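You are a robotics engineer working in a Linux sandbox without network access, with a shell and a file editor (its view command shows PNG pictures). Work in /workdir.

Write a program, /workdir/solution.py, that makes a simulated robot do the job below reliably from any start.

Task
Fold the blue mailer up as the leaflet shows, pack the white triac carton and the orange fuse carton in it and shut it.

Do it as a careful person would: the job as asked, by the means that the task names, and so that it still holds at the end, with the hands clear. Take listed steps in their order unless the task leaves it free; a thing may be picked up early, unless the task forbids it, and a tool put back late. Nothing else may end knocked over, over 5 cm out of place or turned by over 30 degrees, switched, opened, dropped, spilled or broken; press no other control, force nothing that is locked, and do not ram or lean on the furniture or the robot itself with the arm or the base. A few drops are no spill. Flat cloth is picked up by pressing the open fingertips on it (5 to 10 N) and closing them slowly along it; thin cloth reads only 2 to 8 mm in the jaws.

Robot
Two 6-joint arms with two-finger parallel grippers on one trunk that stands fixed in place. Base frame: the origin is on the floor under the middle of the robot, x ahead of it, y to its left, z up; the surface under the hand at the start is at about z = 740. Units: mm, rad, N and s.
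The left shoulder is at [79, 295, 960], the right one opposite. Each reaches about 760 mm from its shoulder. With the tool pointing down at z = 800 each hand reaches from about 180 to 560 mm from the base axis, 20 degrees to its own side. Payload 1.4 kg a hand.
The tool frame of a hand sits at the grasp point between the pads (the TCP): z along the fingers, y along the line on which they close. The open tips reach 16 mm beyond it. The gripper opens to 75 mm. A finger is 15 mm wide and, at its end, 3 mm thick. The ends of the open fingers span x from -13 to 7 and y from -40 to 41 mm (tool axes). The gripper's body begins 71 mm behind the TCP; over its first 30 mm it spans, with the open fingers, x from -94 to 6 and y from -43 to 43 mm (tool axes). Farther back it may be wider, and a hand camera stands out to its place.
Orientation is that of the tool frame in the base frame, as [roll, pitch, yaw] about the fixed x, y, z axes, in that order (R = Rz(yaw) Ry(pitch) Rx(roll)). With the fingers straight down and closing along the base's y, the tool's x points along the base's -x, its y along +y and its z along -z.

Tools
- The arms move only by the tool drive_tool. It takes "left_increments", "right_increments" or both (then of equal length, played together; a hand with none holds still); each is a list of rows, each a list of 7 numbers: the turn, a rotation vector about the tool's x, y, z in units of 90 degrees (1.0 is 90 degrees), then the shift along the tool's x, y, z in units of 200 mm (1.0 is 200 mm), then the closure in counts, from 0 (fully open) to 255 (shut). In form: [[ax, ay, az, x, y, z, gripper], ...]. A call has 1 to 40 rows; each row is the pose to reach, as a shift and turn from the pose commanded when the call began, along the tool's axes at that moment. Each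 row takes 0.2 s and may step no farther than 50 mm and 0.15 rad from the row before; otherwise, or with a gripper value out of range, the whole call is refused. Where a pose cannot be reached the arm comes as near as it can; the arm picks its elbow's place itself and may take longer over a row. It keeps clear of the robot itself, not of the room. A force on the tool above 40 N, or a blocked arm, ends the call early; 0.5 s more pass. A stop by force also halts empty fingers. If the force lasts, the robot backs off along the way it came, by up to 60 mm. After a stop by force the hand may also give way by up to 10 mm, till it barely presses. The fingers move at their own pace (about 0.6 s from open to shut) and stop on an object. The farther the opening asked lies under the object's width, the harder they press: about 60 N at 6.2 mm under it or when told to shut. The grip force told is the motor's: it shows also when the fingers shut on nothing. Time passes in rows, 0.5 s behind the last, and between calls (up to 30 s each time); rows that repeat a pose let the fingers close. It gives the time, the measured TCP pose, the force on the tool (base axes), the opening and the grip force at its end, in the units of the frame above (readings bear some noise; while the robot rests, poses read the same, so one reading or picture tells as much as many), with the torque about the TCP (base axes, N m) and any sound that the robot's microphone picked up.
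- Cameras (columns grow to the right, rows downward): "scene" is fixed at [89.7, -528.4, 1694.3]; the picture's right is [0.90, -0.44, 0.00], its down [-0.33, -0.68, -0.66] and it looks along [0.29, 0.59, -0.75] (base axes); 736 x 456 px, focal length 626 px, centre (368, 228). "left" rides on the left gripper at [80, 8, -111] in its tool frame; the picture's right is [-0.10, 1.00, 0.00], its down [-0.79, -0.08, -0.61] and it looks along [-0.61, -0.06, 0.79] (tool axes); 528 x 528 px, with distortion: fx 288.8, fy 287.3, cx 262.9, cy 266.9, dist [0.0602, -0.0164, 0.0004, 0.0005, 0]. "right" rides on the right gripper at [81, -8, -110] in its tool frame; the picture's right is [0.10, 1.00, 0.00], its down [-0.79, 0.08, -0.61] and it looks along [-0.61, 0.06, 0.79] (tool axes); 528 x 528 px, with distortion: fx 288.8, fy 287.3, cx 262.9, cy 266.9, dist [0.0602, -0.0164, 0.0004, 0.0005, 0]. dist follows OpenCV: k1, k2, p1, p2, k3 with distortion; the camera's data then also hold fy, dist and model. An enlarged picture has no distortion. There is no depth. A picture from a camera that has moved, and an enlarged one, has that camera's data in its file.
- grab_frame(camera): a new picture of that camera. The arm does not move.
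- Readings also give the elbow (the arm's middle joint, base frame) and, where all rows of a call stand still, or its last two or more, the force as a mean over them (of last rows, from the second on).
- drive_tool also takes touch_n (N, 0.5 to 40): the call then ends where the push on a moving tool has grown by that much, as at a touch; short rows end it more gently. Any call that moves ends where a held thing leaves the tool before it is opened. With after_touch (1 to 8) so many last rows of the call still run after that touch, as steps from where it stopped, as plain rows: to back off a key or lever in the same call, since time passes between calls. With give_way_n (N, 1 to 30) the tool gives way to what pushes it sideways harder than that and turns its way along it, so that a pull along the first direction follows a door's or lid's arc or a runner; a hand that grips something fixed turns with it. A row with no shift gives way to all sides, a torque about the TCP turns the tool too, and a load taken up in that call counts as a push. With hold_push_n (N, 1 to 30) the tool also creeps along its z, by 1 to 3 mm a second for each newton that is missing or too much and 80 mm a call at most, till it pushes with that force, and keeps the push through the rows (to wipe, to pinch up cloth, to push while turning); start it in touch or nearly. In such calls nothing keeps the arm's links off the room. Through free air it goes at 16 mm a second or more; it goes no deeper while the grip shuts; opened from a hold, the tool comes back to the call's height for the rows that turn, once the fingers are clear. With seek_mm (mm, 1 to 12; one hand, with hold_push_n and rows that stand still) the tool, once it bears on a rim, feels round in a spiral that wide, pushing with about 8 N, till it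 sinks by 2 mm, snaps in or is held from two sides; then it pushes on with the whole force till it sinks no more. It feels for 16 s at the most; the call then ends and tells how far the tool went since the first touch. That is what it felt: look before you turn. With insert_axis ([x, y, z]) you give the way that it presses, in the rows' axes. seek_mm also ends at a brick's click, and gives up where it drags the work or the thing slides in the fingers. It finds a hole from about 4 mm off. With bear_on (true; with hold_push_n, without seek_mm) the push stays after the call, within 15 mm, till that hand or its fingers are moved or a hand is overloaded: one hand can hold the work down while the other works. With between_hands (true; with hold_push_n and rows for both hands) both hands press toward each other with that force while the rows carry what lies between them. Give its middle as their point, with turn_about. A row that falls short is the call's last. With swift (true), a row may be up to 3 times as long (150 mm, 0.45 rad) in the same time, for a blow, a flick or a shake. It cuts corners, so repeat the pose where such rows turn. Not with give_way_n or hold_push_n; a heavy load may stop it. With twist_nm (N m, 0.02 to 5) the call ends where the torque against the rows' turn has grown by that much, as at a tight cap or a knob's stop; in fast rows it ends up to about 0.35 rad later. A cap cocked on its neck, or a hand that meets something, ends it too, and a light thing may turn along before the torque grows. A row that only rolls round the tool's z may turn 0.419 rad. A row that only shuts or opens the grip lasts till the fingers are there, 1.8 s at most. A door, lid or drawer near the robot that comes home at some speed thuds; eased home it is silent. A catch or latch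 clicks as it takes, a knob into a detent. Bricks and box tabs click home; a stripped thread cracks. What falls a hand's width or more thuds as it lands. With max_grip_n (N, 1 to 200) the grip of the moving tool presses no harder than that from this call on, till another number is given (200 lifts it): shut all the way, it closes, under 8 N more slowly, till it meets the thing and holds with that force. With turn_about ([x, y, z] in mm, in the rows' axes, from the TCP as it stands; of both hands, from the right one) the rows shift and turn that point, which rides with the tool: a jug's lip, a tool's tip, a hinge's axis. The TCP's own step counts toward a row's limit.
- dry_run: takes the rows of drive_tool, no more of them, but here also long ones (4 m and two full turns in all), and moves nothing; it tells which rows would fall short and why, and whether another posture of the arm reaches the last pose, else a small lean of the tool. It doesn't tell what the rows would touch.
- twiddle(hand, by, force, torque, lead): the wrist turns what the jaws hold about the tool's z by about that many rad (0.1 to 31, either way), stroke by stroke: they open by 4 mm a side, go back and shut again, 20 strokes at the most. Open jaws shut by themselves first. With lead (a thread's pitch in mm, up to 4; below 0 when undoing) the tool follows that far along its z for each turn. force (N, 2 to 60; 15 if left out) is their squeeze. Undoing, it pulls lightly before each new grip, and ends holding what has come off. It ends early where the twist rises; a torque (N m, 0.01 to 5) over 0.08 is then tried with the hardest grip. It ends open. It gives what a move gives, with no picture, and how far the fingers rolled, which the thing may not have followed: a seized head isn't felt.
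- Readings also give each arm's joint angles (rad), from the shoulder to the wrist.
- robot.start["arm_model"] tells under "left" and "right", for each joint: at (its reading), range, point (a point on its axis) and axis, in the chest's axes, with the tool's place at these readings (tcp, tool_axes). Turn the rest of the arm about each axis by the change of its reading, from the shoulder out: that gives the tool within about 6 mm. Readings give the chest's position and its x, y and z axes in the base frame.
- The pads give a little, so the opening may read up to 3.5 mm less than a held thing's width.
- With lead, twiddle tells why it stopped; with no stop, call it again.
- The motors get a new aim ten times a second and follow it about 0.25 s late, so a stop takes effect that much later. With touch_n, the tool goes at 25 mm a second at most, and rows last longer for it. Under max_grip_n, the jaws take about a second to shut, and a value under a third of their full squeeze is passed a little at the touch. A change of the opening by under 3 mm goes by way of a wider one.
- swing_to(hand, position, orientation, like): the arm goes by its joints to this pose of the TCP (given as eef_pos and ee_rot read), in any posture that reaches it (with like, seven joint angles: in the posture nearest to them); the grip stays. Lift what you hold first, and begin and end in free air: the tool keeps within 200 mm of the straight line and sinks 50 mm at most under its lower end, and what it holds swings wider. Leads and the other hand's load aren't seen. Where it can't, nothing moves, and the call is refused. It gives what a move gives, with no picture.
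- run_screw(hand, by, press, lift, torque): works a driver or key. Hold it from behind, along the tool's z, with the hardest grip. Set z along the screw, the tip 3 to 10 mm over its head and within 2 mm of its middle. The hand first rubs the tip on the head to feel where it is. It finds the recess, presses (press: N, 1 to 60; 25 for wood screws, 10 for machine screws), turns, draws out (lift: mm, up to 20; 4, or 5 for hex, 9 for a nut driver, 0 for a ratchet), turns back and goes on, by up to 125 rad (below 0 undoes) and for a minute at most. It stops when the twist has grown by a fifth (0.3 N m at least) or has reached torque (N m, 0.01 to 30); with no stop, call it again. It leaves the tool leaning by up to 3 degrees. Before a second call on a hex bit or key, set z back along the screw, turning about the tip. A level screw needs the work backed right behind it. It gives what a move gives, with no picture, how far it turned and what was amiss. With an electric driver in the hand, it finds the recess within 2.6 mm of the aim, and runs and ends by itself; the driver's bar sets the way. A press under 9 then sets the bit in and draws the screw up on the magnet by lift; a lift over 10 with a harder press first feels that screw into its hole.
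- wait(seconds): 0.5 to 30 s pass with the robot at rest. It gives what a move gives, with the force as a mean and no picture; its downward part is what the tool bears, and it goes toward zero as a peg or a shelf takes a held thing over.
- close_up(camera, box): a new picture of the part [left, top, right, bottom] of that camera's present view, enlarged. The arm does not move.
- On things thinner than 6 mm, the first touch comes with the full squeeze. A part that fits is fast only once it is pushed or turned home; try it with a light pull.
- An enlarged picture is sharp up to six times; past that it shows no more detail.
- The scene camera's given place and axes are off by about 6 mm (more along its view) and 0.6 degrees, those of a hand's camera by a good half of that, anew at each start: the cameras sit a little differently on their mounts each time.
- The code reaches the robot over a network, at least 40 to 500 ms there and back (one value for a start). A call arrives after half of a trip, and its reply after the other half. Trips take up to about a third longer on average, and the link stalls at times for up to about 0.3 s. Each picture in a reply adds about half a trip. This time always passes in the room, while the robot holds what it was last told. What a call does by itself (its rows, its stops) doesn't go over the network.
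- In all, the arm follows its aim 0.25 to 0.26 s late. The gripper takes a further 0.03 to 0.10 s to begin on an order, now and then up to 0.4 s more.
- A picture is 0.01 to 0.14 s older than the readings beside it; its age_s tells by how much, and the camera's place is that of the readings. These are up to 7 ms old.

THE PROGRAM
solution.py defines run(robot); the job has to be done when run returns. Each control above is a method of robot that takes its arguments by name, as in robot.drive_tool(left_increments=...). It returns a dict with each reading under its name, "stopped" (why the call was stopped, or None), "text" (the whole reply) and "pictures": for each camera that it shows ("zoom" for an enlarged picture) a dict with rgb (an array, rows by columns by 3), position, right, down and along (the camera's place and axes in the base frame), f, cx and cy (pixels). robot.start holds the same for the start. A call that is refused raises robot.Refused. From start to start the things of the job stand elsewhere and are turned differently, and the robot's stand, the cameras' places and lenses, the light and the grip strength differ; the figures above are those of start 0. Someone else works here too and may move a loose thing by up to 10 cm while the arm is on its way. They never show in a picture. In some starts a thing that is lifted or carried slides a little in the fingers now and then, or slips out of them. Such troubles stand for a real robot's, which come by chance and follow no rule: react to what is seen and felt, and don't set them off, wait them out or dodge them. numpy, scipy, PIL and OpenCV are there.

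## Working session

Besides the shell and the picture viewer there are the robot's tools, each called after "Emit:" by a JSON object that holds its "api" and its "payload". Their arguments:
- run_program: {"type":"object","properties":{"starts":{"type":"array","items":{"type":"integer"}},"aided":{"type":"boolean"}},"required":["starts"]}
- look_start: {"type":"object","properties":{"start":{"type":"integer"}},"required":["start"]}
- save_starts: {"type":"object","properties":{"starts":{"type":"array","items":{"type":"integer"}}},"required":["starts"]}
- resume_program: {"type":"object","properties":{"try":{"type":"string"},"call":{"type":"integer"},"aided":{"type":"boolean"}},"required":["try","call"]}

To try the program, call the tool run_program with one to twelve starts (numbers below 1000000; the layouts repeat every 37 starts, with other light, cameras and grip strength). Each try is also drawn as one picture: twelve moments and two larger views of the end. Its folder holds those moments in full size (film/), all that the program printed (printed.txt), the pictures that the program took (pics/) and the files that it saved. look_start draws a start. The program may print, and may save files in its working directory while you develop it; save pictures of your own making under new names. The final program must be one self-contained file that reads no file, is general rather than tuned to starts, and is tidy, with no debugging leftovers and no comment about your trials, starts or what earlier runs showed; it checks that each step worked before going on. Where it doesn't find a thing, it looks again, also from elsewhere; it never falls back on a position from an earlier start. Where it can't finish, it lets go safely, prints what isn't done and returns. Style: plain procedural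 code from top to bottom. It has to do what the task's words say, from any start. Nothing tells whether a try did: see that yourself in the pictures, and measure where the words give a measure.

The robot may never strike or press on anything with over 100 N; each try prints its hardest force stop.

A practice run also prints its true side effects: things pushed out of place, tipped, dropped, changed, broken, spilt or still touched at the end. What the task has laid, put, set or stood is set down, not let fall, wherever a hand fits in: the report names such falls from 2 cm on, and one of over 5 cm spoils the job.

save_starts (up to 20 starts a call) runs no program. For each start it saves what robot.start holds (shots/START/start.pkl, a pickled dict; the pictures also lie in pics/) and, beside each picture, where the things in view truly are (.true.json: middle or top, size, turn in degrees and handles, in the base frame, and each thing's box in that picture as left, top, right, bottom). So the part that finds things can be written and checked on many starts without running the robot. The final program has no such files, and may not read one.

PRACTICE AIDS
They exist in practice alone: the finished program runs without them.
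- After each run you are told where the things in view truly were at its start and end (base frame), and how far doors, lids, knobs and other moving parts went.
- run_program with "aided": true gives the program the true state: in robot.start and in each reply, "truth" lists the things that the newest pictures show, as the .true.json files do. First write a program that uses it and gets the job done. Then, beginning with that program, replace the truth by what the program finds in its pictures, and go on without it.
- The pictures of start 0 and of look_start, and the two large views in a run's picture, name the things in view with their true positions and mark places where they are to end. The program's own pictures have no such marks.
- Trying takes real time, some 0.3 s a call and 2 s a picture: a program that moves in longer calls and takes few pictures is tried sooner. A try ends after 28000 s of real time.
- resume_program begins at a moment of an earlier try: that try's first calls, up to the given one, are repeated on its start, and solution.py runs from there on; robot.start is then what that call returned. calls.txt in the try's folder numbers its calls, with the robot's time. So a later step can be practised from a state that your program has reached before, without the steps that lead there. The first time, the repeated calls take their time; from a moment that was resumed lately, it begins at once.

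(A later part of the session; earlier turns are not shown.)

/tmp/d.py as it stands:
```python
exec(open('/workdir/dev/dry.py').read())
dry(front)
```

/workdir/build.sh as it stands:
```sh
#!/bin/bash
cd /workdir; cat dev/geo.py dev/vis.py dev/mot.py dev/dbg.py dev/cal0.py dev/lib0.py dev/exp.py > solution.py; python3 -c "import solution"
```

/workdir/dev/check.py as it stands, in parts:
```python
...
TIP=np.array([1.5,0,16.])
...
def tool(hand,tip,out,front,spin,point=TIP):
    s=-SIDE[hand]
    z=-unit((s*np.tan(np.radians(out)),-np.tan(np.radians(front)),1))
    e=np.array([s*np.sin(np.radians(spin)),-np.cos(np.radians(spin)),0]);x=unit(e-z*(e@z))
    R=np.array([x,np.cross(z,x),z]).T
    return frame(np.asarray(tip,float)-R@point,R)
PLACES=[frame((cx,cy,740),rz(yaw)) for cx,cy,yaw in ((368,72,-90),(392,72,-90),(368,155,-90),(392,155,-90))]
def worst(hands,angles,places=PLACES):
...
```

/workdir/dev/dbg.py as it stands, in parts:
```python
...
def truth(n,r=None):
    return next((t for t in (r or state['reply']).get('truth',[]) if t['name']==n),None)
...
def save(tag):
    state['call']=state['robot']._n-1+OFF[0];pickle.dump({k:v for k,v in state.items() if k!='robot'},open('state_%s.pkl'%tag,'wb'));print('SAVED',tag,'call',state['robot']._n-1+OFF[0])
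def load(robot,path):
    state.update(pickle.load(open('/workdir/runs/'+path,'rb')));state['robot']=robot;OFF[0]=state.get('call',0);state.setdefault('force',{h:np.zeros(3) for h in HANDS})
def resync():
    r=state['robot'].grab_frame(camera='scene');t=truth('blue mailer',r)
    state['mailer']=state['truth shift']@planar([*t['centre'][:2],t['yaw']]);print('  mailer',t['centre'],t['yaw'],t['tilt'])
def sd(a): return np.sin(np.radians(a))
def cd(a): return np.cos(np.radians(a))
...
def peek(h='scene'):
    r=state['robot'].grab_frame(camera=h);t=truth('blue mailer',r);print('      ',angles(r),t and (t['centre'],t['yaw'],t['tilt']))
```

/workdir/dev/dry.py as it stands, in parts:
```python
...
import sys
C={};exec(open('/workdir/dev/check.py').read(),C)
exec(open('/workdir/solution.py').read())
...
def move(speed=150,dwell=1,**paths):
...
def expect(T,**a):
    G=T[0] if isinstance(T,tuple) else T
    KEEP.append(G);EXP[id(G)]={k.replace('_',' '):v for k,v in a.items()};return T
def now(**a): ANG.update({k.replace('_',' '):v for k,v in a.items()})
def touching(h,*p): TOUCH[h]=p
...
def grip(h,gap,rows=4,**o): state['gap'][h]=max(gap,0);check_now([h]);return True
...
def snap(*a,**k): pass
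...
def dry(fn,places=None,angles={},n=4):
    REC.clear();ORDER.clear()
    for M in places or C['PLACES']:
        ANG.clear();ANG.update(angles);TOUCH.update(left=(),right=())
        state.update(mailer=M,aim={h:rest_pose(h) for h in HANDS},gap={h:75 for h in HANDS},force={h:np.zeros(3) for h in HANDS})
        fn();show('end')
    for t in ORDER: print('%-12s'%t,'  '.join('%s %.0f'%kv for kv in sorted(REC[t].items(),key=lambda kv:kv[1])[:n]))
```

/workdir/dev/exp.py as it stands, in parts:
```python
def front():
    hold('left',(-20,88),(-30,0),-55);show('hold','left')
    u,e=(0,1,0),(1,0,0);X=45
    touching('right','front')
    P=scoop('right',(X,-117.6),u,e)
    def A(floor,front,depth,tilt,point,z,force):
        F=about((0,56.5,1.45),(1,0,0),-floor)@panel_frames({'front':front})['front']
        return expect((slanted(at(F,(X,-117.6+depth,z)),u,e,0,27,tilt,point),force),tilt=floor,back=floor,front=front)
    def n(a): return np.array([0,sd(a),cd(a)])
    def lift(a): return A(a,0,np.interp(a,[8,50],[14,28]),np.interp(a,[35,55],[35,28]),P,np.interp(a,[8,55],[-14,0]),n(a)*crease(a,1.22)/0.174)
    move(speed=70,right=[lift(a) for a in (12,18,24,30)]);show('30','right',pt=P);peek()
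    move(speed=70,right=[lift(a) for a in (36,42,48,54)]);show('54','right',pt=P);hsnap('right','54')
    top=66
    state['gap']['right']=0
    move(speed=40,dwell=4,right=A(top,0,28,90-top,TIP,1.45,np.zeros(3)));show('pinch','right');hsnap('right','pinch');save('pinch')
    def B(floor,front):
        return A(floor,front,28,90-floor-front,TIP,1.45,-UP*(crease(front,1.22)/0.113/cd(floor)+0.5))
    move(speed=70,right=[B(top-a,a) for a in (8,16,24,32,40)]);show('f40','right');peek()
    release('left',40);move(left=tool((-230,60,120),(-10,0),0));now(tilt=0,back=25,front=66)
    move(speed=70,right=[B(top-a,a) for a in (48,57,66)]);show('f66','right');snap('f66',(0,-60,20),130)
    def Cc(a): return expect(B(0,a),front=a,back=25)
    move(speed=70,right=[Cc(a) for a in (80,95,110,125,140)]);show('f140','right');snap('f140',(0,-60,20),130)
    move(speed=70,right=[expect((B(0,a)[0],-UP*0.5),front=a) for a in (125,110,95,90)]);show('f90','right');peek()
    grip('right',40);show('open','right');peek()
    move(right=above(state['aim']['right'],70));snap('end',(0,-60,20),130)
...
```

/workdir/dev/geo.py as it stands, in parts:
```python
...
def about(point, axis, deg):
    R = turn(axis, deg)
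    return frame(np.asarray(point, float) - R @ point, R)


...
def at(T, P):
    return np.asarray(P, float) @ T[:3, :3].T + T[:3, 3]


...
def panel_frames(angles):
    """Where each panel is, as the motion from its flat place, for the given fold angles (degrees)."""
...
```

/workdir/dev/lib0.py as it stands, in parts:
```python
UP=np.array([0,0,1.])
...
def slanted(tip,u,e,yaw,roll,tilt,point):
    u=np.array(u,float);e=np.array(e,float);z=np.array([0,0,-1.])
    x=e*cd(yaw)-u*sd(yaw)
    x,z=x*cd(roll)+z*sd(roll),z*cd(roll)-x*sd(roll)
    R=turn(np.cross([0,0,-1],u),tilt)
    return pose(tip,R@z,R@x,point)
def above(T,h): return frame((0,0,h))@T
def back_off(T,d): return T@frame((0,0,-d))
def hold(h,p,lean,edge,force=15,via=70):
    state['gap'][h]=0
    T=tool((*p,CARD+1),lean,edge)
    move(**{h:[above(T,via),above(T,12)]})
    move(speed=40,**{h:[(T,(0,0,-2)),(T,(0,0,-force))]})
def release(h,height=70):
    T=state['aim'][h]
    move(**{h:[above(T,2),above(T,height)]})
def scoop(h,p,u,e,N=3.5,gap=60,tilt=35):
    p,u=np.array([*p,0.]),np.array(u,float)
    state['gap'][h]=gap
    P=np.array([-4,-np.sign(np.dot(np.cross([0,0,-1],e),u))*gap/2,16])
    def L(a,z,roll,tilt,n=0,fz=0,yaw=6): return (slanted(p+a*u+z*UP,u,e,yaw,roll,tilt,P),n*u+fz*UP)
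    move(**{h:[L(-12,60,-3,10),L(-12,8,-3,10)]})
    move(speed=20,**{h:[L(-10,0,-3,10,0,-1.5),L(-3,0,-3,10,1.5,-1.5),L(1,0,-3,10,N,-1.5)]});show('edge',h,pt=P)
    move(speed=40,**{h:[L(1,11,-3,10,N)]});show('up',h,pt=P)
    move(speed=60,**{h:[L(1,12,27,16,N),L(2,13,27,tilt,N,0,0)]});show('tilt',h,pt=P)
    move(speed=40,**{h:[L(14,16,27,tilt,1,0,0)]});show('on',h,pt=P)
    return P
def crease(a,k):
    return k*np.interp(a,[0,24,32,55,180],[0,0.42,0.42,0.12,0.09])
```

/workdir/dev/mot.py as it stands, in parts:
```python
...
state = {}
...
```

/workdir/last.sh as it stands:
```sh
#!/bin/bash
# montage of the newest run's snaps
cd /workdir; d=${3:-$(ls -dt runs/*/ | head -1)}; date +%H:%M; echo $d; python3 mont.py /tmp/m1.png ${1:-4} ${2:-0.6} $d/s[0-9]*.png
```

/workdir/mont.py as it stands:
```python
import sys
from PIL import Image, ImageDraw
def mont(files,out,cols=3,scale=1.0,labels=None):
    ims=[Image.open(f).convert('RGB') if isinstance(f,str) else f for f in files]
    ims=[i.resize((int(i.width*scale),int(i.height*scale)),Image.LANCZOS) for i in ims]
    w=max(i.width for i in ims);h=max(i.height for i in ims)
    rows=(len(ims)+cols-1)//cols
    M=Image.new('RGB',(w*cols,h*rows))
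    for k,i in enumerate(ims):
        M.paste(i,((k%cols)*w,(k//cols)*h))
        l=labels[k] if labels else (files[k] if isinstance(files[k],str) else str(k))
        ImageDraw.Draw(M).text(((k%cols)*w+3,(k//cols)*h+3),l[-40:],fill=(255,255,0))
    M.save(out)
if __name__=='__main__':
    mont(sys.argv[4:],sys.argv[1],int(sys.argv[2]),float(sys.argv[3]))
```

```bash
cd /workdir; python3 - <<'E'
s=open('dev/exp.py').read()
s=s.replace("hold('left',(-20,88),(-30,0),-55)","hold('left',(-45,90),(-30,0),-75)").replace("X=45","X=62")
s=s.replace("def A(floor,front,depth,tilt,point,z,force):","def A(floor,front,depth,tilt,point,z,force,roll=45):").replace("u,e,0,27,tilt,point),force)","u,e,0,roll,tilt,point),force)")
s=s.replace("n(a)*crease(a,1.22)/0.174)","n(a)*crease(a,1.22)/0.174,np.interp(a,[25,54],[27,45]))")
open('dev/exp.py','w').write(s)
s=open('dev/lib0.py').read()
s=s.replace("move(**{h:[L(-12,60,-3,10),L(-12,8,-3,10)]})","move(**{h:[L(-20,60,27,15),L(-12,8,-3,10)]})")
open('dev/lib0.py','w').write(s)
s=open('dev/check.py').read()
s=s.replace("((368,72,-90),(392,72,-90),(368,155,-90),(392,155,-90))","((370,70,-90),(392,70,-90),(370,135,-90),(392,135,-90))")
open('dev/check.py','w').write(s)
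E
./build.sh; python3 /tmp/d.py
```

```text
hold         l:finger-table 22  r:q3 42  l:q3 45  l:cam-table 54
edge         r:finger-table 21  r:finger-guard 22  l:finger-table 22  r:finger-front 27
up           l:finger-table 22  arms 23  r:finger-table 27  r:finger-front 33
tilt         r:rails-guard 2  r:finger-guard 18  r:wrist-guard 19  l:finger-table 22
on           r:rails-guard 8  r:wrist-guard 21  l:finger-table 22  r:finger-guard 24
30           r:finger-Rfrontear 3  r:finger-front 6  r:rails-guard 17  l:finger-table 22
54           r:finger-Rfrontear 0  r:finger-front 6  l:finger-table 22  r:finger-floor 25
pinch        r:finger-Rfrontear 0  r:finger-front 6  l:cam-Linner 15  l:cam-Ltop 20
f40          r:finger-Rfrontear 0  r:finger-front 6  l:finger-table 22  l:cam-Linner 24
f66          r:finger-Rfrontear 0  r:finger-front 6  l:finger-table 24  r:finger-floor 28
f140         r:finger-Rfrontear 0  r:finger-front 6  r:joint 15  r:cam-table 19
f90          r:finger-Rfrontear 0  r:finger-front 6  r:rails-Rfrontear 29  r:cam-table 31
open         r:finger-Rfrontear 19  r:finger-front 25  r:rails-Rfrontear 29  l:q3 32
end          r:finger-Rfrontear 22  r:finger-front 28  l:q3 32  r:rails-Rfrontear 52
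```

Emit:
{"api": "resume_program", "payload": {"try": "022_start15", "call": 42, "aided": true}}

```text
start 15: the program ran to its end; ended at 111 s after 27 calls; force stops 0; side effects: none; picture: runs/024_start15/film.png
truly, at the start (base frame, mm): blue mailer middle [395.0, 89.0, 741.0], turned -86.0 degrees; white triac carton middle [431.0, -225.0, 749.0], turned -122.0 degrees; blue mailer inside top [399.0, 89.0, 743.0], turned -86.0 degrees; orange fuse carton middle [676.0, -140.0, 749.0], turned 146.0 degrees; blue mailer front wall middle [309.0, 82.0, 741.0], turned to -0.0 degrees (shut 90.0, open 0.0); scrap tray middle [385.0, -505.0, 751.0], turned -90.0 degrees; blue mailer left front ear middle [302.0, 197.0, 741.0], turned to -0.0 degrees (shut 90.0, open 0.0); blue mailer right front ear middle [318.0, -32.0, 741.0], turned to -0.0 degrees (shut 90.0, open 0.0); blue mailer left outer wall middle [387.0, 212.0, 741.0], turned to -0.0 degrees (shut 90.0, open 0.0); blue mailer right outer wall middle [404.0, -35.0, 741.0], turned to -0.0 degrees (shut 90.0, open 0.0); blue mailer left wall top middle [384.0, 246.0, 741.0], turned to 0.0 degrees (shut 90.0, open 0.0); blue mailer back wall middle [482.0, 95.0, 741.0], turned to -0.0 degrees (shut 90.0, open 0.0); cartridge fuse middle [419.0, -680.0, 751.0], turned -90.0 degrees; blue mailer right wall top middle [407.0, -69.0, 741.0], turned to 0.0 degrees (shut 90.0, open 0.0); blue mailer left back ear middle [473.0, 209.0, 741.0], turned to 0.0 degrees (shut 90.0, open 0.0); fuse rest middle [440.0, -680.0, 745.0], turned -90.0 degrees
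truly, at the end (base frame, mm): blue mailer middle [405.0, 84.0, 763.0], turned -87.0 degrees; white triac carton middle [431.0, -225.0, 749.0], turned -122.0 degrees; blue mailer inside top [410.0, 85.0, 763.0], turned -87.0 degrees; orange fuse carton middle [676.0, -140.0, 749.0], turned 146.0 degrees; blue mailer right front ear middle [361.0, -33.0, 814.0], turned to -1.2 degrees (shut 90.0, open 0.0); blue mailer front wall middle [355.0, 81.0, 815.0], turned to 71.6 degrees (shut 90.0, open 0.0); blue mailer right outer wall middle [412.0, -39.0, 764.0], turned to 0.7 degrees (shut 90.0, open 0.0); blue mailer left inner wall middle [395.0, 275.0, 764.0], turned to 0.2 degrees (shut 90.0, open 0.0); blue mailer right wall top middle [414.0, -73.0, 764.0], turned to 0.0 degrees (shut 90.0, open 0.0); blue mailer left wall top middle [397.0, 242.0, 763.0], turned to 0.2 degrees (shut 90.0, open 0.0); blue mailer left outer wall middle [398.0, 208.0, 763.0], turned to 0.1 degrees (shut 90.0, open 0.0); blue mailer right inner wall middle [416.0, -106.0, 764.0], turned to -0.0 degrees (shut 90.0, open 0.0); blue mailer left front ear middle [348.0, 196.0, 814.0], turned to -1.2 degrees (shut 90.0, open 0.0); blue mailer left back ear middle [480.0, 204.0, 742.0], turned to 0.2 degrees (shut 90.0, open 0.0); blue mailer right back ear middle [493.0, -26.0, 742.0], turned to 0.1 degrees (shut 90.0, open 0.0); blue mailer back wall middle [488.0, 89.0, 742.0], turned to 22.0 degrees (shut 90.0, open 0.0)
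truly, parts that move: blue mailer front wall turns from 90 (shut) to 0 (open) degrees: -0 at the start, -0.1 to 137 on the way, 71.6 at the end; blue mailer left front ear turns from 90 (shut) to 0 (open) degrees: -0 at the start, -2.2 to -0 on the way, -1.2 at the end; blue mailer right front ear turns from 90 (shut) to 0 (open) degrees: -0 at the start, -3.1 to -0 on the way, -1.2 at the end; blue mailer left outer wall turns from 90 (shut) to 0 (open) degrees: -0 at the start, -1.1 to 1.7 on the way, 0.1 at the end; blue mailer right outer wall turns from 90 (shut) to 0 (open) degrees: -0 at the start, -0 to 1.5 on the way, 0.7 at the end; blue mailer left wall top turns from 90 (shut) to 0 (open) degrees: 0 at the start, 0 to 0.2 on the way, 0.2 at the end; blue mailer back wall turns from 90 (shut) to 0 (open) degrees: -0 at the start, -0 to 56.2 on the way, 22 at the end; blue mailer right wall top turns from 90 (shut) to 0 (open) degrees: 0 at the start, 0 to 0 on the way, 0 at the end
7 -91.7  62.6] off [  7.7 -11.4  -7.5] F [-2.6  5.5 -0.1] gap 60.2 back=19.9 Lback ear=0.2 front=6.1 Llid wing=0.3 lid=0.3 Louter=1.4 Router=0.5
       back=19.9 Lback ear=0.2 front=6.1 Llid wing=0.3 lid=0.3 Louter=1.4 Router=0.5 ([403.0, 85.0, 761.0], -84.0, 20)
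54 #52  r tip [ 58.8 -35.8 118.2] off [-3.2 -5.  -0.4] F [0.6 1.6 0.1] gap 60.2 back=48.7 Lback ear=0.2 front=5.1 Louter=1.4 Llid wing=0.3 lid=0.4 Router=0.7
  hsnap 54 back=48.7 Lback ear=0.2 front=5.1 Louter=1.4 Llid wing=0.3 lid=0.4 Router=0.7
pinch #54  r tip [ 62.6 -10.9 128.3] off [ 0.6 -8.  -6.6] F [-0.1  1.3 -0.1] gap 2.5 back=56.2 Lback ear=0.2 front=11.5 Louter=1.2 Llid wing=0.3 lid=0.5 Router=0.6
  hsnap pinch back=56.2 Lback ear=0.2 front=11.5 Louter=1.2 Llid wing=0.3 lid=0.5 Router=0.6
SAVED pinch call 55
f40 #56  r tip [ 62.6 -56.9  78.8] off [ 0.6  1.6 -2.4] F [ 4.1 -3.5  0.4] gap 2.5 back=24.7 Lback ear=0.2 front=38.5 Llid wing=0.3 lid=0.5 Louter=1.7 Router=1.5
       back=24.7 Lback ear=0.2 front=38.5 Llid wing=0.3 lid=0.5 Louter=1.7 Router=1.5 ([404.0, 85.0, 765.0], -84.0, 25)
f66 #60  r tip [ 62.6 -68.1  32.3] off [0.6 1.9 0.6] F [ 1.6 -1.9  0.3] gap 2.5 front=64.1 Router=1.0 Lback ear=0.2 back=23.0 Louter=0.9 Llid wing=0.3
  snap f66 front=64.1 Router=1.0 Lback ear=0.2 back=23.0 Louter=0.9 Llid wing=0.3 ([399.0, 83.0, 742.0], -85.0, 0)
f140 #62  r tip [ 60.6 -24.5  26.2] off [-1.4  6.6  3.5] F [ 0.2 -1.1 -1.1] gap 2.5 Rfront ear=-3.0 front=137.0 Router=1.5 back=23.0 Lback ear=0.2 Louter=-1.1 Lfront ear=-2.0
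  snap f140 Rfront ear=-3.1 front=137.0 Router=1.5 back=23.0 Lback ear=0.2 Louter=-1.1 Lfront ear=-2.2 ([402.0, 85.0, 744.0], -87.0, 2)
f90 #64  r tip [ 60.7 -53.1  36.9] off [-1.3  3.4  2.3] F [-0.5 -0.  -1.1] gap 2.5 Rfront ear=-1.4 front=89.7 Router=1.2 back=22.9 Lback ear=0.2 Louter=-1.1 Lfront ear=-1.2 Llid wing=0.3
       Rfront ear=-1.4 front=89.7 Router=1.2 back=22.9 Lback ear=0.2 Louter=-1.1 Lfront ear=-1.2 Llid wing=0.3 ([400.0, 84.0, 743.0], -87.0, 1)
open #66  r tip [ 62.4 -58.   33.6] off [ 0.4 -1.5 -1. ] F [ 1.1 -0.4  1.2] gap 40.3 Rfront ear=-1.3 front=71.7 Router=0.7 Linner=0.2 Lwall top=0.2 back=21.9 Lfront ear=-1.2 Lback ear=0.2 Llid wing=0.3
       Rfront ear=-1.3 front=71.7 Router=0.7 Linner=0.2 Lwall top=0.2 back=21.9 Lfront ear=-1.2 Lback ear=0.2 Llid wing=0.3 ([403.0, 84.0, 756.0], -87.0, 15)
  snap end Rfront ear=-1.2 front=71.6 Router=0.7 Linner=0.2 Lwall top=0.2 Lfront ear=-1.2 Lback ear=0.2 back=22.0 Llid wing=0.3 ([405.0, 84.0, 763.0], -87.0, 22)
```

```bash
cd /workdir; ./last.sh 3 0.65
```

```text
18:16
runs/024_start15/
```

View /tmp/m1.png

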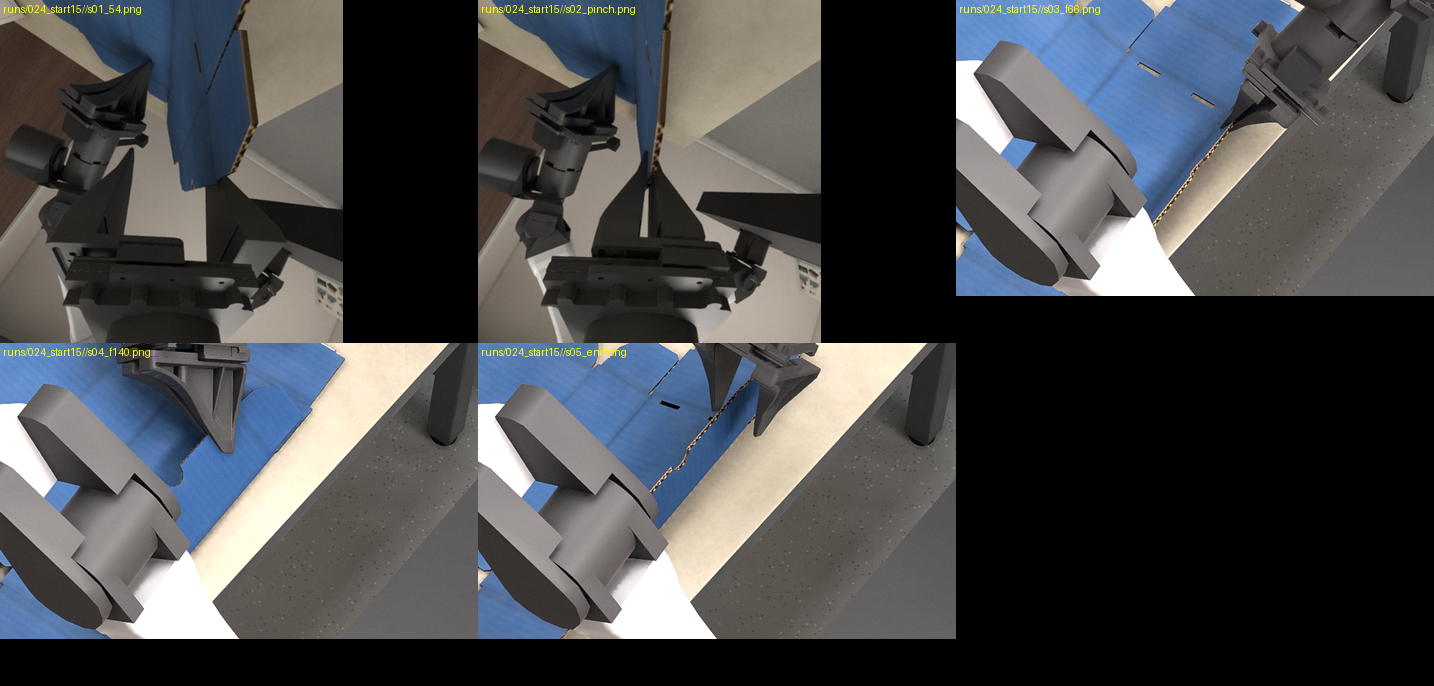

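```bash
cd /workdir; cat > dev/exp.py <<'E'
u,e,X=(0,1,0),(1,0,0),62
def A(floor,front,depth,tilt,point,z,force,roll=45):
    F=about((0,56.5,1.45),(1,0,0),-floor)@panel_frames({'front':front})['front']
    return expect((slanted(at(F,(X,-117.6+depth,z)),u,e,0,roll,tilt,point),force),tilt=floor,back=max(floor,23),front=front)
def B(floor,front):
    return A(floor,front,28,90-floor-front,TIP,1.45,-UP*(crease(front,1.22)/0.113/cd(floor)+0.5))
def lower():
    top=66
    move(speed=70,right=[B(top-a,a) for a in (8,16,24,32,40)]);show('f40','right')
    release('left',40);move(left=tool((-190,60,120),(-20,0),0))
    move(speed=70,right=[B(top-a,a) for a in (48,57,66)]+[B(0,76),B(0,85)]);show('f85','right')
    hold('left',(-190,10),(-20,0),0,via=40);show('hold','left')
    grip('right',40);now(front=40);T=back_off(state['aim']['right'],50);move(right=[T,above(T,40)]);resync();save('low');show('off','right')
def back():
    state['gap']['right']=0
    touching('right','right wing','lid','back')
    def S(a,x,r,off,lean,force=0):
        tip=at(panel_frames({'back':a})['back'],(x,56.5+r,-off))
        return expect((tool(tip,lean,0),force*np.array([0,-sd(a),cd(a)])),back=a,front=min(40,175-a+5))
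    move(right=[tool((170,120,90),(40,-10),0),S(23,150,95,28,(55,-10))]);show('pre','right')
    move(speed=80,right=[S(23,112,95,28,(55,-10))]);show('under','right');peek()
    move(speed=80,right=[S(a,105,100,o,(55,l),1) for a,o,l in ((35,22,-10),(47,18,-5),(60,13,0),(75,9,5),(90,6,10))]);show('b90','right');snap('b90',(0,0,60),170)
    move(speed=80,right=[S(a,x,r,3,l,1.5) for a,x,r,l in ((105,95,90,(50,10)),(120,85,80,(45,10)),(135,75,65,(38,5)),(150,65,52,(30,0)),(165,60,48,(25,0)))]);show('b165','right');peek()
    T=S(178,60,48,0,(25,0))[0]
    move(speed=40,dwell=3,right=(T,(0,0,-8)));show('flat','right');snap('flat',(0,0,30),170)
    move(speed=80,right=[S(a,x,r,3,l) for a,x,r,l in ((165,60,48,(25,0)),(150,65,52,(30,0)),(135,75,65,(38,5)),(120,85,80,(45,10)),(105,95,90,(50,10)),(90,105,100,(55,10)),(78,105,100,(55,10)))])
    now(back=93);touching('right')
    move(right=[S(78,175,100,3,(55,10))[0].copy(),tool((190,-40,130),(30,-10),45)]);show('off','right');resync();snap('up',(0,0,60),170);save('back')
def front2():
    touching('right','front')
    def S(a,r,off,tilt,force=0):
        tip=at(panel_frames({'front':a})['front'],(45,-56.5-r,-off))
        return expect((tool(tip,(27,-tilt),90),force*np.array([0,sd(a),cd(a)])),front=a)
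    move(right=[tool((100,-125,70),(27,-30),90),tool((45,-122,25),(27,-32),90)]);show('pre','right')
    move(speed=80,right=[S(a,r,o,t,2) for a,r,o,t in ((40,42,12,35),(55,44,6,35),(70,45,3,35),(90,45,3,35),(110,45,3,33),(130,45,2,30),(150,45,1,25),(165,45,0,20))]);show('f165','right');peek()
    move(speed=40,dwell=3,right=(S(178,45,0,20)[0],(0,0,-8)));show('flat','right');snap('flat',(0,0,30),170)
    move(speed=80,right=[S(a,45,3,t) for a,t in ((165,20),(150,25),(130,30),(110,33),(90,35),(75,35))]);now(front=93)
    move(right=tool((100,-110,110),(27,-30),90));show('off','right');resync();snap('up',(0,0,60),170);save('walls')
def run(robot):
    load(robot,'024_start15/state_pinch.pkl')
    lower();back();front2()
E
./build.sh; cat > /tmp/d.py <<'E'
exec(open('/workdir/dev/dry.py').read())
def f():
    state['aim']['left']=tool((-45,90,4),(-30,0),-75);state['aim']['right']=B(66,0)[0];state['gap'].update(left=0,right=3);touching('right','front')
    lower();back();show('--');front2()
_show=show;N=[0]
def show(tag,*a,**k): _show(sys._getframe(1).f_code.co_name[:3]+' '+tag)
dry(f)
E
python3 /tmp/d.py
```

```text
low f40      r:finger-Rfrontear 0  r:finger-front 6  l:finger-table 22  l:cam-Linner 24
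low f85      r:finger-Rfrontear 0  r:finger-front 6  l:finger-table 24  r:finger-floor 28
low hold     r:finger-Rfrontear 0  r:finger-front 6  l:finger-table 25  r:rails-Rfrontear 29
low off      r:finger-Rfrontear 18  r:finger-front 25  l:finger-table 25  r:rails-Rfrontear 29
bac pre      r:rails-table 18  r:finger-table 19  l:finger-table 25  r:joint 34
bac under    r:finger-Rwing 13  r:rails-table 18  r:finger-table 19  l:finger-table 25
bac b90      r:finger-Rwing 6  l:finger-table 25  r:rails-Rwing 28  r:joint 30
bac b165     r:finger-Rwing 10  r:finger-Rbackear 14  l:finger-table 25  r:finger-lid 25
bac flat     r:finger-Rbackear 23  r:finger-table 24  l:finger-table 25  r:finger-back 29
bac off      r:finger-Rwing 6  r:finger-Rbackear 14  l:finger-table 25  r:finger-lid 25
f --         
fro pre      r:rails-guard -15  r:cam-guard 15  r:finger-guard 17  r:finger-Rfrontear 24
fro f165     r:rails-guard -3  r:finger-front 9  r:wrist-guard 13  l:finger-table 25
fro flat     r:finger-table 21  l:finger-table 25  r:finger-front 26  r:finger-Rfrontear 34
fro off      r:finger-front 17  r:rails-guard 23  l:finger-table 25  r:finger-Rfrontear 31
dry end      
```

Emit:
{"api": "resume_program", "payload": {"try": "024_start15", "call": 55, "aided": true}}

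```text
start 15: the program crashed; ended at 107 s after 9 calls; force stops 0; side effects: order box left inner is still touched; picture: runs/025_start15/film.png
truly, at the start (base frame, mm): blue mailer middle [395.0, 89.0, 741.0], turned -86.0 degrees; white triac carton middle [431.0, -225.0, 749.0], turned -122.0 degrees; blue mailer inside top [399.0, 89.0, 743.0], turned -86.0 degrees; orange fuse carton middle [676.0, -140.0, 749.0], turned 146.0 degrees; blue mailer front wall middle [309.0, 82.0, 741.0], turned to -0.0 degrees (shut 90.0, open 0.0); scrap tray middle [385.0, -505.0, 751.0], turned -90.0 degrees; blue mailer left front ear middle [302.0, 197.0, 741.0], turned to -0.0 degrees (shut 90.0, open 0.0); blue mailer right front ear middle [318.0, -32.0, 741.0], turned to -0.0 degrees (shut 90.0, open 0.0); blue mailer left outer wall middle [387.0, 212.0, 741.0], turned to -0.0 degrees (shut 90.0, open 0.0); blue mailer right outer wall middle [404.0, -35.0, 741.0], turned to -0.0 degrees (shut 90.0, open 0.0); blue mailer left wall top middle [384.0, 246.0, 741.0], turned to 0.0 degrees (shut 90.0, open 0.0); blue mailer back wall middle [482.0, 95.0, 741.0], turned to -0.0 degrees (shut 90.0, open 0.0); cartridge fuse middle [419.0, -680.0, 751.0], turned -90.0 degrees; blue mailer right wall top middle [407.0, -69.0, 741.0], turned to 0.0 degrees (shut 90.0, open 0.0); blue mailer left back ear middle [473.0, 209.0, 741.0], turned to 0.0 degrees (shut 90.0, open 0.0); fuse rest middle [440.0, -680.0, 745.0], turned -90.0 degrees
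truly, at the end (base frame, mm): blue mailer middle [404.0, 83.0, 742.0], turned -85.0 degrees; white triac carton middle [431.0, -225.0, 749.0], turned -122.0 degrees; blue mailer inside top [408.0, 84.0, 743.0], turned -85.0 degrees; orange fuse carton middle [676.0, -140.0, 749.0], turned 146.0 degrees; blue mailer left inner wall middle [387.0, 274.0, 741.0], turned to 0.4 degrees (shut 90.0, open 0.0); blue mailer left wall top middle [390.0, 241.0, 741.0], turned to 0.2 degrees (shut 90.0, open 0.0); blue mailer left outer wall middle [393.0, 207.0, 742.0], turned to -0.7 degrees (shut 90.0, open 0.0); blue mailer right front ear middle [338.0, -38.0, 762.0], turned to 0.0 degrees (shut 90.0, open 0.0); blue mailer left back ear middle [477.0, 205.0, 753.0], turned to 0.2 degrees (shut 90.0, open 0.0); blue mailer left front ear middle [317.0, 191.0, 763.0], turned to 0.0 degrees (shut 90.0, open 0.0); blue mailer front wall middle [327.0, 77.0, 763.0], turned to 45.5 degrees (shut 90.0, open 0.0); blue mailer right outer wall middle [415.0, -40.0, 742.0], turned to 0.2 degrees (shut 90.0, open 0.0); blue mailer right wall top middle [418.0, -74.0, 742.0], turned to -0.0 degrees (shut 90.0, open 0.0); blue mailer right inner wall middle [421.0, -107.0, 742.0], turned to -0.0 degrees (shut 90.0, open 0.0); blue mailer left lid wing middle [558.0, 202.0, 786.0], turned to 0.3 degrees (shut 90.0, open 0.0); blue mailer right back ear middle [497.0, -24.0, 752.0], turned to 0.0 degrees (shut 90.0, open 0.0)
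truly, parts that move: blue mailer front wall turns from 90 (shut) to 0 (open) degrees: -0 at the start, -0.1 to 83.5 on the way, 45.5 at the end; blue mailer left front ear turns from 90 (shut) to 0 (open) degrees: -0 at the start, -0 to -0 on the way, 0 at the end; blue mailer right front ear turns from 90 (shut) to 0 (open) degrees: -0 at the start, -0 to -0 on the way, 0 at the end; blue mailer left outer wall turns from 90 (shut) to 0 (open) degrees: -0 at the start, -4.1 to 1.8 on the way, -0.7 at the end; blue mailer right outer wall turns from 90 (shut) to 0 (open) degrees: -0 at the start, -0 to 1.6 on the way, 0.2 at the end; blue mailer left wall top turns from 90 (shut) to 0 (open) degrees: 0 at the start, 0 to 1.1 on the way, 0.2 at the end; blue mailer back wall turns from 90 (shut) to 0 (open) degrees: -0 at the start, -0 to 56.2 on the way, 22.4 at the end; blue mailer right wall top turns from 90 (shut) to 0 (open) degrees: 0 at the start, 0 to 0 on the way, -0 at the end
f40 #56  r tip [ 62.5 -57.6  77. ] off [ 0.5  0.9 -4.3] F [ 4.7 -3.7  1.2] gap 2.5 back=23.7 Lback ear=0.2 front=39.9 Llid wing=0.3 lid=0.5 Louter=1.8 Router=1.6
f85 #59  r tip [ 61.9 -55.7  35.8] off [-0.1  3.7  1.4] F [ 0.6 -0.9 -0.8] gap 2.5 front=83.5 Router=1.1 Lback ear=0.2 Louter=0.7 back=22.8 Llid wing=0.3
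hold #61  l tip [-193.6    9.     2.8] off [-3.6 -1.  -1.1] F [  0.6  -0.  -15. ] gap 0.0 Linner=2.0 Lwall top=1.1 front=83.5 Louter=-4.1 Router=1.1 Lback ear=0.2 back=22.8
  mailer [404.0, 83.0, 742.0] -85.0 0
SAVED low call 64
off #64  r tip [ 89.9 -72.1 109.2] off [ 0.5  0.5 -0.4] F [-0.6  0.3 -0.8] gap 40.3 Linner=0.4 Lwall top=0.2 Louter=-0.7 Lback ear=0.2 front=45.5 Router=0.2 Llid wing=0.3
Traceback (most recent call last):
  File "solution.py", line 692, in run
    lower();back();front2()
            ~~~~^^
  File "solution.py", line 671, in back
    move(right=[tool((170,120,90),(40,-10),0),S(23,150,95,28,(55,-10))]);show('pre','right')
    ~~~~^^^^^^^^^^^^^^^^^^^^^^^^^^^^^^^^^^^^^^^^^^^^^^^^^^^^^^^^^^^^^^^^
  File "solution.py", line 424, in move
    raise RuntimeError("out of reach: %s %s %s" % (hand, T[:3, 3], np.degrees(q)))
RuntimeError: out of reach: right [572.2 -74.1 760.7] [  9.7  86.8 -62.9 -42.9  55.5 -15.5]
```

```bash
cd /workdir; ./last.sh 3 0.65; head -c 1500 $(ls -dt runs/*/ | head -1)printed.txt
```

```text
18:21
runs/025_start15/
f40 #56  r tip [ 62.5 -57.6  77. ] off [ 0.5  0.9 -4.3] F [ 4.7 -3.7  1.2] gap 2.5 back=23.7 Lback ear=0.2 front=39.9 Llid wing=0.3 lid=0.5 Louter=1.8 Router=1.6
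f85 #59  r tip [ 61.9 -55.7  35.8] off [-0.1  3.7  1.4] F [ 0.6 -0.9 -0.8] gap 2.5 front=83.5 Router=1.1 Lback ear=0.2 Louter=0.7 back=22.8 Llid wing=0.3
hold #61  l tip [-193.6    9.     2.8] off [-3.6 -1.  -1.1] F [  0.6  -0.  -15. ] gap 0.0 Linner=2.0 Lwall top=1.1 front=83.5 Louter=-4.1 Router=1.1 Lback ear=0.2 back=22.8
  mailer [404.0, 83.0, 742.0] -85.0 0
SAVED low call 64
off #64  r tip [ 89.9 -72.1 109.2] off [ 0.5  0.5 -0.4] F [-0.6  0.3 -0.8] gap 40.3 Linner=0.4 Lwall top=0.2 Louter=-0.7 Lback ear=0.2 front=45.5 Router=0.2 Llid wing=0.3
Traceback (most recent call last):
  File "solution.py", line 692, in run
    lower();back();front2()
            ~~~~^^
  File "solution.py", line 671, in back
    move(right=[tool((170,120,90),(40,-10),0),S(23,150,95,28,(55,-10))]);show('pre','right')
    ~~~~^^^^^^^^^^^^^^^^^^^^^^^^^^^^^^^^^^^^^^^^^^^^^^^^^^^^^^^^^^^^^^^^
  File "solution.py", line 424, in move
    raise RuntimeError("out of reach: %s %s %s" % (hand, T[:3, 3], np.degrees(q)))
RuntimeError: out of reach: right [572.2 -74.1 760.7] [  9.7  86.8 -62.9 -42.9  55.5 -15.5]Traceback (most recent call last):
  File "/workdir/mont.py", line 15, in <module>
    mont(sys.argv[4:],sys.argv[1],int(sys.argv[2]),float(sys.argv[3]))
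    ~~~~^^^^^^^^^^^^^^^^^^^^^^^^^^^^^^^^^^^^^^^^^^^^^^^^^^^^^^^^^^^^^^
  File "/workdir/mont.py", line 4, in mont
    ims=[Image.open(f).convert('RGB') if isinstance(f,str) else f for f in files]
         ~~~~~~~~~~^^^
    fp = builtins.open(filename, "rb")
FileNotFoundError: [Errno 2] No such file or directory: 'runs/025_start15//s[0-9]*.png'
```

View /tmp/m1.png

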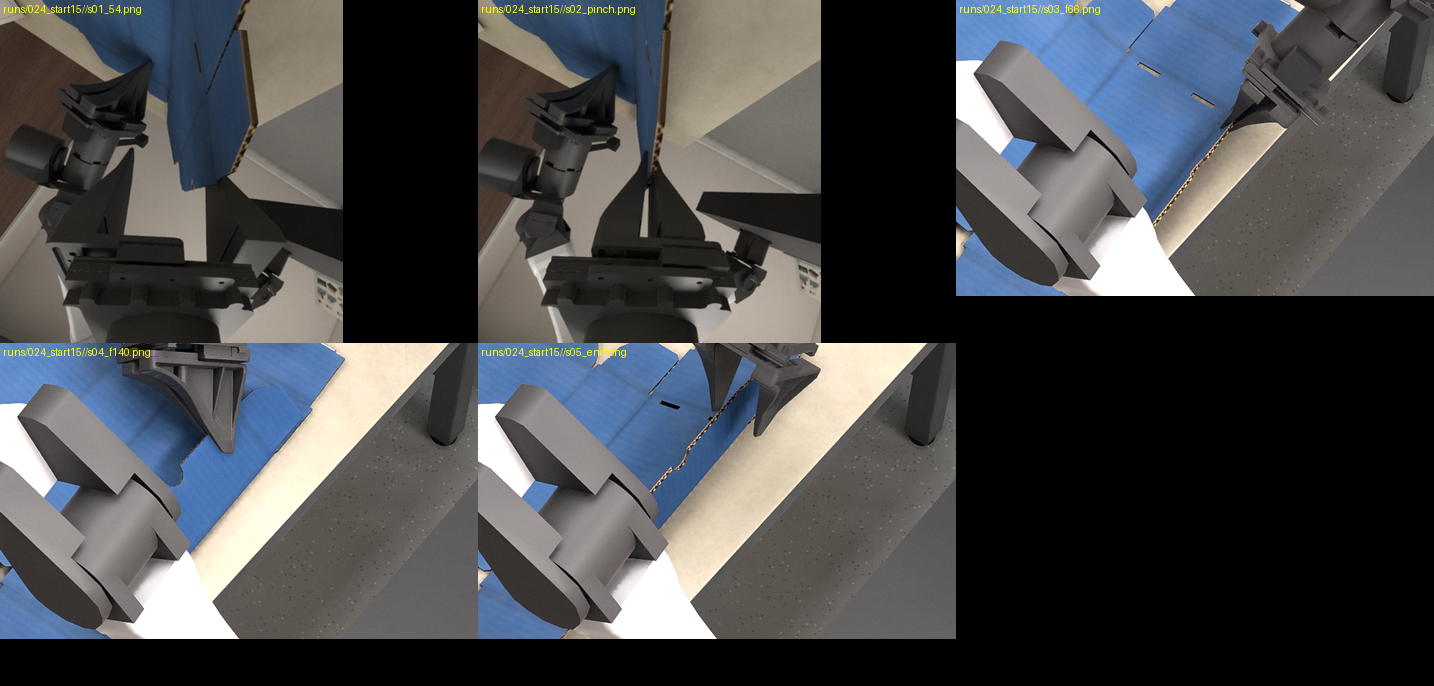

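```bash
cd /workdir; cat >> dev/exp.py <<'E'
def run(robot):
    load(robot,'025_start15/state_low.pkl')
    state['gap']['right']=0
    def S(a,force=0):
        r=45;off=np.interp(a,[40,70,165],[12,3,0]);tilt=np.interp(a,[90,165],[35,20])
        tip=at(panel_frames({'front':a})['front'],(45,-56.5-r,-off))
        return (tool(tip,(27,-tilt),90),force*np.array([0,sd(a),cd(a)]))
    move(right=[tool((100,-125,70),(27,-30),90),tool((45,-122,25),(27,-32),90)])
    last=[40]
    def go(a,f): 
        move(speed=120,right=[S(b,f) for b in np.linspace(last[0],a,2+int(abs(a-last[0])/12))[1:]]);last[0]=a
    def ang():
        r=robot.grab_frame(camera='scene');return truth('blue mailer front wall',r)['now'],r['time_s']
    for a,t in ((110,0),(110,0),(110,5),(110,15),(110,30),(110,60),(140,0),(140,10),(140,30)):
        go(a,2);p=ang()
        while t>0: robot.wait(seconds=min(t,30));t-=30
        q=ang();go(40,0);print(a,p,q,'rest',ang())
    robot.wait(seconds=30);print(ang())
    go(165,2);move(speed=40,dwell=3,right=(S(178)[0],(0,0,-8)));print(ang());go(40,0);print('rest',ang());robot.wait(seconds=30);print(ang())
E
./build.sh
```

```text
(no output)
```

Emit:
{"api": "resume_program", "payload": {"try": "025_start15", "call": 64, "aided": true}}

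```text
start 15: the program crashed; ended at 112 s after 3 calls; force stops 0; side effects: order box left inner is still touched; order box front is still touched; picture: runs/026_start15/film.png
truly, at the start (base frame, mm): blue mailer middle [395.0, 89.0, 741.0], turned -86.0 degrees; white triac carton middle [431.0, -225.0, 749.0], turned -122.0 degrees; blue mailer inside top [399.0, 89.0, 743.0], turned -86.0 degrees; orange fuse carton middle [676.0, -140.0, 749.0], turned 146.0 degrees; blue mailer front wall middle [309.0, 82.0, 741.0], turned to -0.0 degrees (shut 90.0, open 0.0); scrap tray middle [385.0, -505.0, 751.0], turned -90.0 degrees; blue mailer left front ear middle [302.0, 197.0, 741.0], turned to -0.0 degrees (shut 90.0, open 0.0); blue mailer right front ear middle [318.0, -32.0, 741.0], turned to -0.0 degrees (shut 90.0, open 0.0); blue mailer left outer wall middle [387.0, 212.0, 741.0], turned to -0.0 degrees (shut 90.0, open 0.0); blue mailer right outer wall middle [404.0, -35.0, 741.0], turned to -0.0 degrees (shut 90.0, open 0.0); blue mailer left wall top middle [384.0, 246.0, 741.0], turned to 0.0 degrees (shut 90.0, open 0.0); blue mailer back wall middle [482.0, 95.0, 741.0], turned to -0.0 degrees (shut 90.0, open 0.0); cartridge fuse middle [419.0, -680.0, 751.0], turned -90.0 degrees; blue mailer right wall top middle [407.0, -69.0, 741.0], turned to 0.0 degrees (shut 90.0, open 0.0); blue mailer left back ear middle [473.0, 209.0, 741.0], turned to 0.0 degrees (shut 90.0, open 0.0); fuse rest middle [440.0, -680.0, 745.0], turned -90.0 degrees
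truly, at the end (base frame, mm): blue mailer middle [428.0, 85.0, 742.0], turned -79.0 degrees; white triac carton middle [431.0, -225.0, 749.0], turned -122.0 degrees; blue mailer inside top [431.0, 86.0, 743.0], turned -79.0 degrees; orange fuse carton middle [676.0, -140.0, 749.0], turned 146.0 degrees; blue mailer left inner wall middle [390.0, 272.0, 741.0], turned to 0.3 degrees (shut 90.0, open 0.0); blue mailer left wall top middle [397.0, 240.0, 741.0], turned to -0.3 degrees (shut 90.0, open 0.0); blue mailer front wall middle [361.0, 72.0, 770.0], turned to 68.5 degrees (shut 90.0, open 0.0); blue mailer right front ear middle [384.0, -41.0, 769.0], turned to 0.0 degrees (shut 90.0, open 0.0); blue mailer left outer wall middle [403.0, 207.0, 742.0], turned to -0.0 degrees (shut 90.0, open 0.0); blue mailer left back ear middle [487.0, 214.0, 752.0], turned to 0.2 degrees (shut 90.0, open 0.0); blue mailer right outer wall middle [452.0, -37.0, 742.0], turned to 0.1 degrees (shut 90.0, open 0.0); blue mailer right wall top middle [459.0, -70.0, 742.0], turned to -0.0 degrees (shut 90.0, open 0.0); blue mailer right inner wall middle [465.0, -102.0, 742.0], turned to -0.0 degrees (shut 90.0, open 0.0); blue mailer back wall middle [511.0, 102.0, 753.0], turned to 21.8 degrees (shut 90.0, open 0.0); blue mailer right back ear middle [532.0, -11.0, 752.0], turned to 0.0 degrees (shut 90.0, open 0.0); blue mailer left lid wing middle [568.0, 220.0, 785.0], turned to 0.3 degrees (shut 90.0, open 0.0)
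truly, parts that move: blue mailer front wall turns from 90 (shut) to 0 (open) degrees: -0 at the start, -0 to 83.5 on the way, 68.5 at the end; blue mailer left front ear turns from 90 (shut) to 0 (open) degrees: -0 at the start, -0 to -0 on the way, -0 at the end; blue mailer right front ear turns from 90 (shut) to 0 (open) degrees: -0 at the start, -0 to -0 on the way, 0 at the end; blue mailer left outer wall turns from 90 (shut) to 0 (open) degrees: -0 at the start, -4.1 to 1.8 on the way, -0 at the end; blue mailer right outer wall turns from 90 (shut) to 0 (open) degrees: -0 at the start, -0 to 1.6 on the way, 0.1 at the end; blue mailer left wall top turns from 90 (shut) to 0 (open) degrees: 0 at the start, -0.3 to 1.1 on the way, -0.3 at the end; blue mailer back wall turns from 90 (shut) to 0 (open) degrees: -0 at the start, -0 to 56.2 on the way, 21.8 at the end; blue mailer right wall top turns from 90 (shut) to 0 (open) degrees: 0 at the start, 0 to 0 on the way, -0 at the end
Traceback (most recent call last):
  File "solution.py", line 707, in run
    go(a,2);p=ang()
              ~~~^^
  File "solution.py", line 705, in ang
    r=robot.grab_frame(camera='scene');return truth('blue mailer front wall',r)['now'],r['time_s']
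                                                                                       ~^^^^^^^^^^
KeyError: 'time_s'
```

```bash
cd /workdir; python3 - <<'E'
s=open('dev/exp.py').read()
s=s.replace("r['time_s']","state['reply']['time_s']").replace("robot.wait(seconds=min(t,30))","state['reply']=robot.wait(seconds=min(t,30))")
s=s.replace("    state['gap']['right']=0\n    def S(a,force=0)","    release('left',50);hold('left',(-30,30),(-35,0),0,25,via=70);resync()\n    state['gap']['right']=0\n    def S(a,force=0)")
s=s.replace("print(a,p,q,'rest',ang())","print(a,p,q,'rest',ang());resync()")
open('dev/exp.py','w').write(s)
E
./build.sh
```

```text
(no output)
```

Emit:
{"api": "resume_program", "payload": {"try": "025_start15", "call": 64, "aided": true}}

```text
start 15: the program ran to its end; ended at 386 s after 75 calls; force stops 0; side effects: order box is still touched; picture: runs/027_start15/film.png
truly, at the start (base frame, mm): blue mailer middle [395.0, 89.0, 741.0], turned -86.0 degrees; white triac carton middle [431.0, -225.0, 749.0], turned -122.0 degrees; blue mailer inside top [399.0, 89.0, 743.0], turned -86.0 degrees; orange fuse carton middle [676.0, -140.0, 749.0], turned 146.0 degrees; blue mailer front wall middle [309.0, 82.0, 741.0], turned to -0.0 degrees (shut 90.0, open 0.0); scrap tray middle [385.0, -505.0, 751.0], turned -90.0 degrees; blue mailer left front ear middle [302.0, 197.0, 741.0], turned to -0.0 degrees (shut 90.0, open 0.0); blue mailer right front ear middle [318.0, -32.0, 741.0], turned to -0.0 degrees (shut 90.0, open 0.0); blue mailer left outer wall middle [387.0, 212.0, 741.0], turned to -0.0 degrees (shut 90.0, open 0.0); blue mailer right outer wall middle [404.0, -35.0, 741.0], turned to -0.0 degrees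 (shut 90.0, open 0.0); blue mailer left wall top middle [384.0, 246.0, 741.0], turned to 0.0 degrees (shut 90.0, open 0.0); blue mailer back wall middle [482.0, 95.0, 741.0], turned to -0.0 degrees (shut 90.0, open 0.0); cartridge fuse middle [419.0, -680.0, 751.0], turned -90.0 degrees; blue mailer right wall top middle [407.0, -69.0, 741.0], turned to 0.0 degrees (shut 90.0, open 0.0); blue mailer left back ear middle [473.0, 209.0, 741.0], turned to 0.0 degrees (shut 90.0, open 0.0); fuse rest middle [440.0, -680.0, 745.0], turned -90.0 degrees
truly, at the end (base frame, mm): blue mailer middle [408.0, 81.0, 741.0], turned -84.0 degrees; white triac carton middle [431.0, -225.0, 749.0], turned -122.0 degrees; blue mailer inside top [412.0, 82.0, 743.0], turned -84.0 degrees; orange fuse carton middle [676.0, -140.0, 749.0], turned 146.0 degrees; blue mailer back wall middle [492.0, 91.0, 753.0], turned to 21.9 degrees (shut 90.0, open 0.0); blue mailer right front ear middle [349.0, -36.0, 770.0], turned to -35.2 degrees (shut 90.0, open 0.0); blue mailer front wall middle [351.0, 75.0, 772.0], turned to 88.3 degrees (shut 90.0, open 0.0); blue mailer left outer wall middle [394.0, 205.0, 742.0], turned to 0.1 degrees (shut 90.0, open 0.0); blue mailer left back ear middle [478.0, 205.0, 752.0], turned to 0.1 degrees (shut 90.0, open 0.0); blue mailer left wall top middle [391.0, 238.0, 742.0], turned to 0.1 degrees (shut 90.0, open 0.0); blue mailer left front ear middle [324.0, 183.0, 770.0], turned to -35.2 degrees (shut 90.0, open 0.0); blue mailer right outer wall middle [421.0, -42.0, 742.0], turned to 0.0 degrees (shut 90.0, open 0.0); blue mailer lid middle [571.0, 99.0, 785.0], turned to 0.1 degrees (shut 90.0, open 0.0); blue mailer left lid wing middle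 [560.0, 203.0, 785.0], turned to 0.2 degrees (shut 90.0, open 0.0); blue mailer left inner wall middle [387.0, 271.0, 742.0], turned to 0.2 degrees (shut 90.0, open 0.0); blue mailer right wall top middle [425.0, -76.0, 742.0], turned to -0.0 degrees (shut 90.0, open 0.0)
truly, parts that move: blue mailer front wall turns from 90 (shut) to 0 (open) degrees: -0 at the start, -0 to 160.1 on the way, 88.3 at the end; blue mailer left front ear turns from 90 (shut) to 0 (open) degrees: -0 at the start, -73 to -0 on the way, -35.2 at the end; blue mailer right front ear turns from 90 (shut) to 0 (open) degrees: -0 at the start, -73 to -0 on the way, -35.2 at the end; blue mailer left outer wall turns from 90 (shut) to 0 (open) degrees: -0 at the start, -0.7 to 0.2 on the way, 0.1 at the end; blue mailer right outer wall turns from 90 (shut) to 0 (open) degrees: -0 at the start, -0 to 0.2 on the way, 0 at the end; blue mailer left wall top turns from 90 (shut) to 0 (open) degrees: 0 at the start, 0 to 0.2 on the way, 0.1 at the end; blue mailer back wall turns from 90 (shut) to 0 (open) degrees: -0 at the start, -0 to 22.1 on the way, 21.9 at the end; blue mailer right wall top turns from 90 (shut) to 0 (open) degrees: 0 at the start, 0 to 0 on the way, -0 at the end
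  mailer [404.0, 83.0, 741.0] -85.0 0
110 (92.5, 118.5) (92.5, 118.5) rest (48.6, 120.8)
  mailer [404.0, 83.0, 741.0] -85.0 0
110 (94.5, 123.2) (94.5, 123.2) rest (50.7, 125.4)
  mailer [404.0, 83.0, 741.0] -85.0 0
110 (96.0, 127.9) (96.2, 133.6) rest (55.3, 135.8)
  mailer [404.0, 83.0, 741.0] -85.0 0
110 (100.6, 138.2) (100.9, 153.9) rest (58.6, 156.0)
  mailer [405.0, 83.0, 741.0] -85.0 0
110 (102.1, 158.4) (102.3, 189.2) rest (59.7, 191.3)
  mailer [406.0, 83.0, 741.0] -84.0 0
110 (103.1, 193.7) (103.9, 255.0) rest (60.7, 257.1)
  mailer [407.0, 82.0, 741.0] -84.0 0
140 (121.4, 260.2) (121.4, 260.2) rest (65.1, 263.0)
  mailer [407.0, 82.0, 741.0] -84.0 0
140 (134.3, 266.1) (134.8, 276.8) rest (79.8, 279.6)
  mailer [407.0, 82.0, 741.0] -84.0 0
140 (135.7, 282.6) (136.2, 313.3) rest (81.0, 316.0)
  mailer [408.0, 82.0, 741.0] -84.0 0
(81.0, 316.0)
(160.1, 351.7)
rest (88.3, 355.0)
(88.3, 355.0)
```

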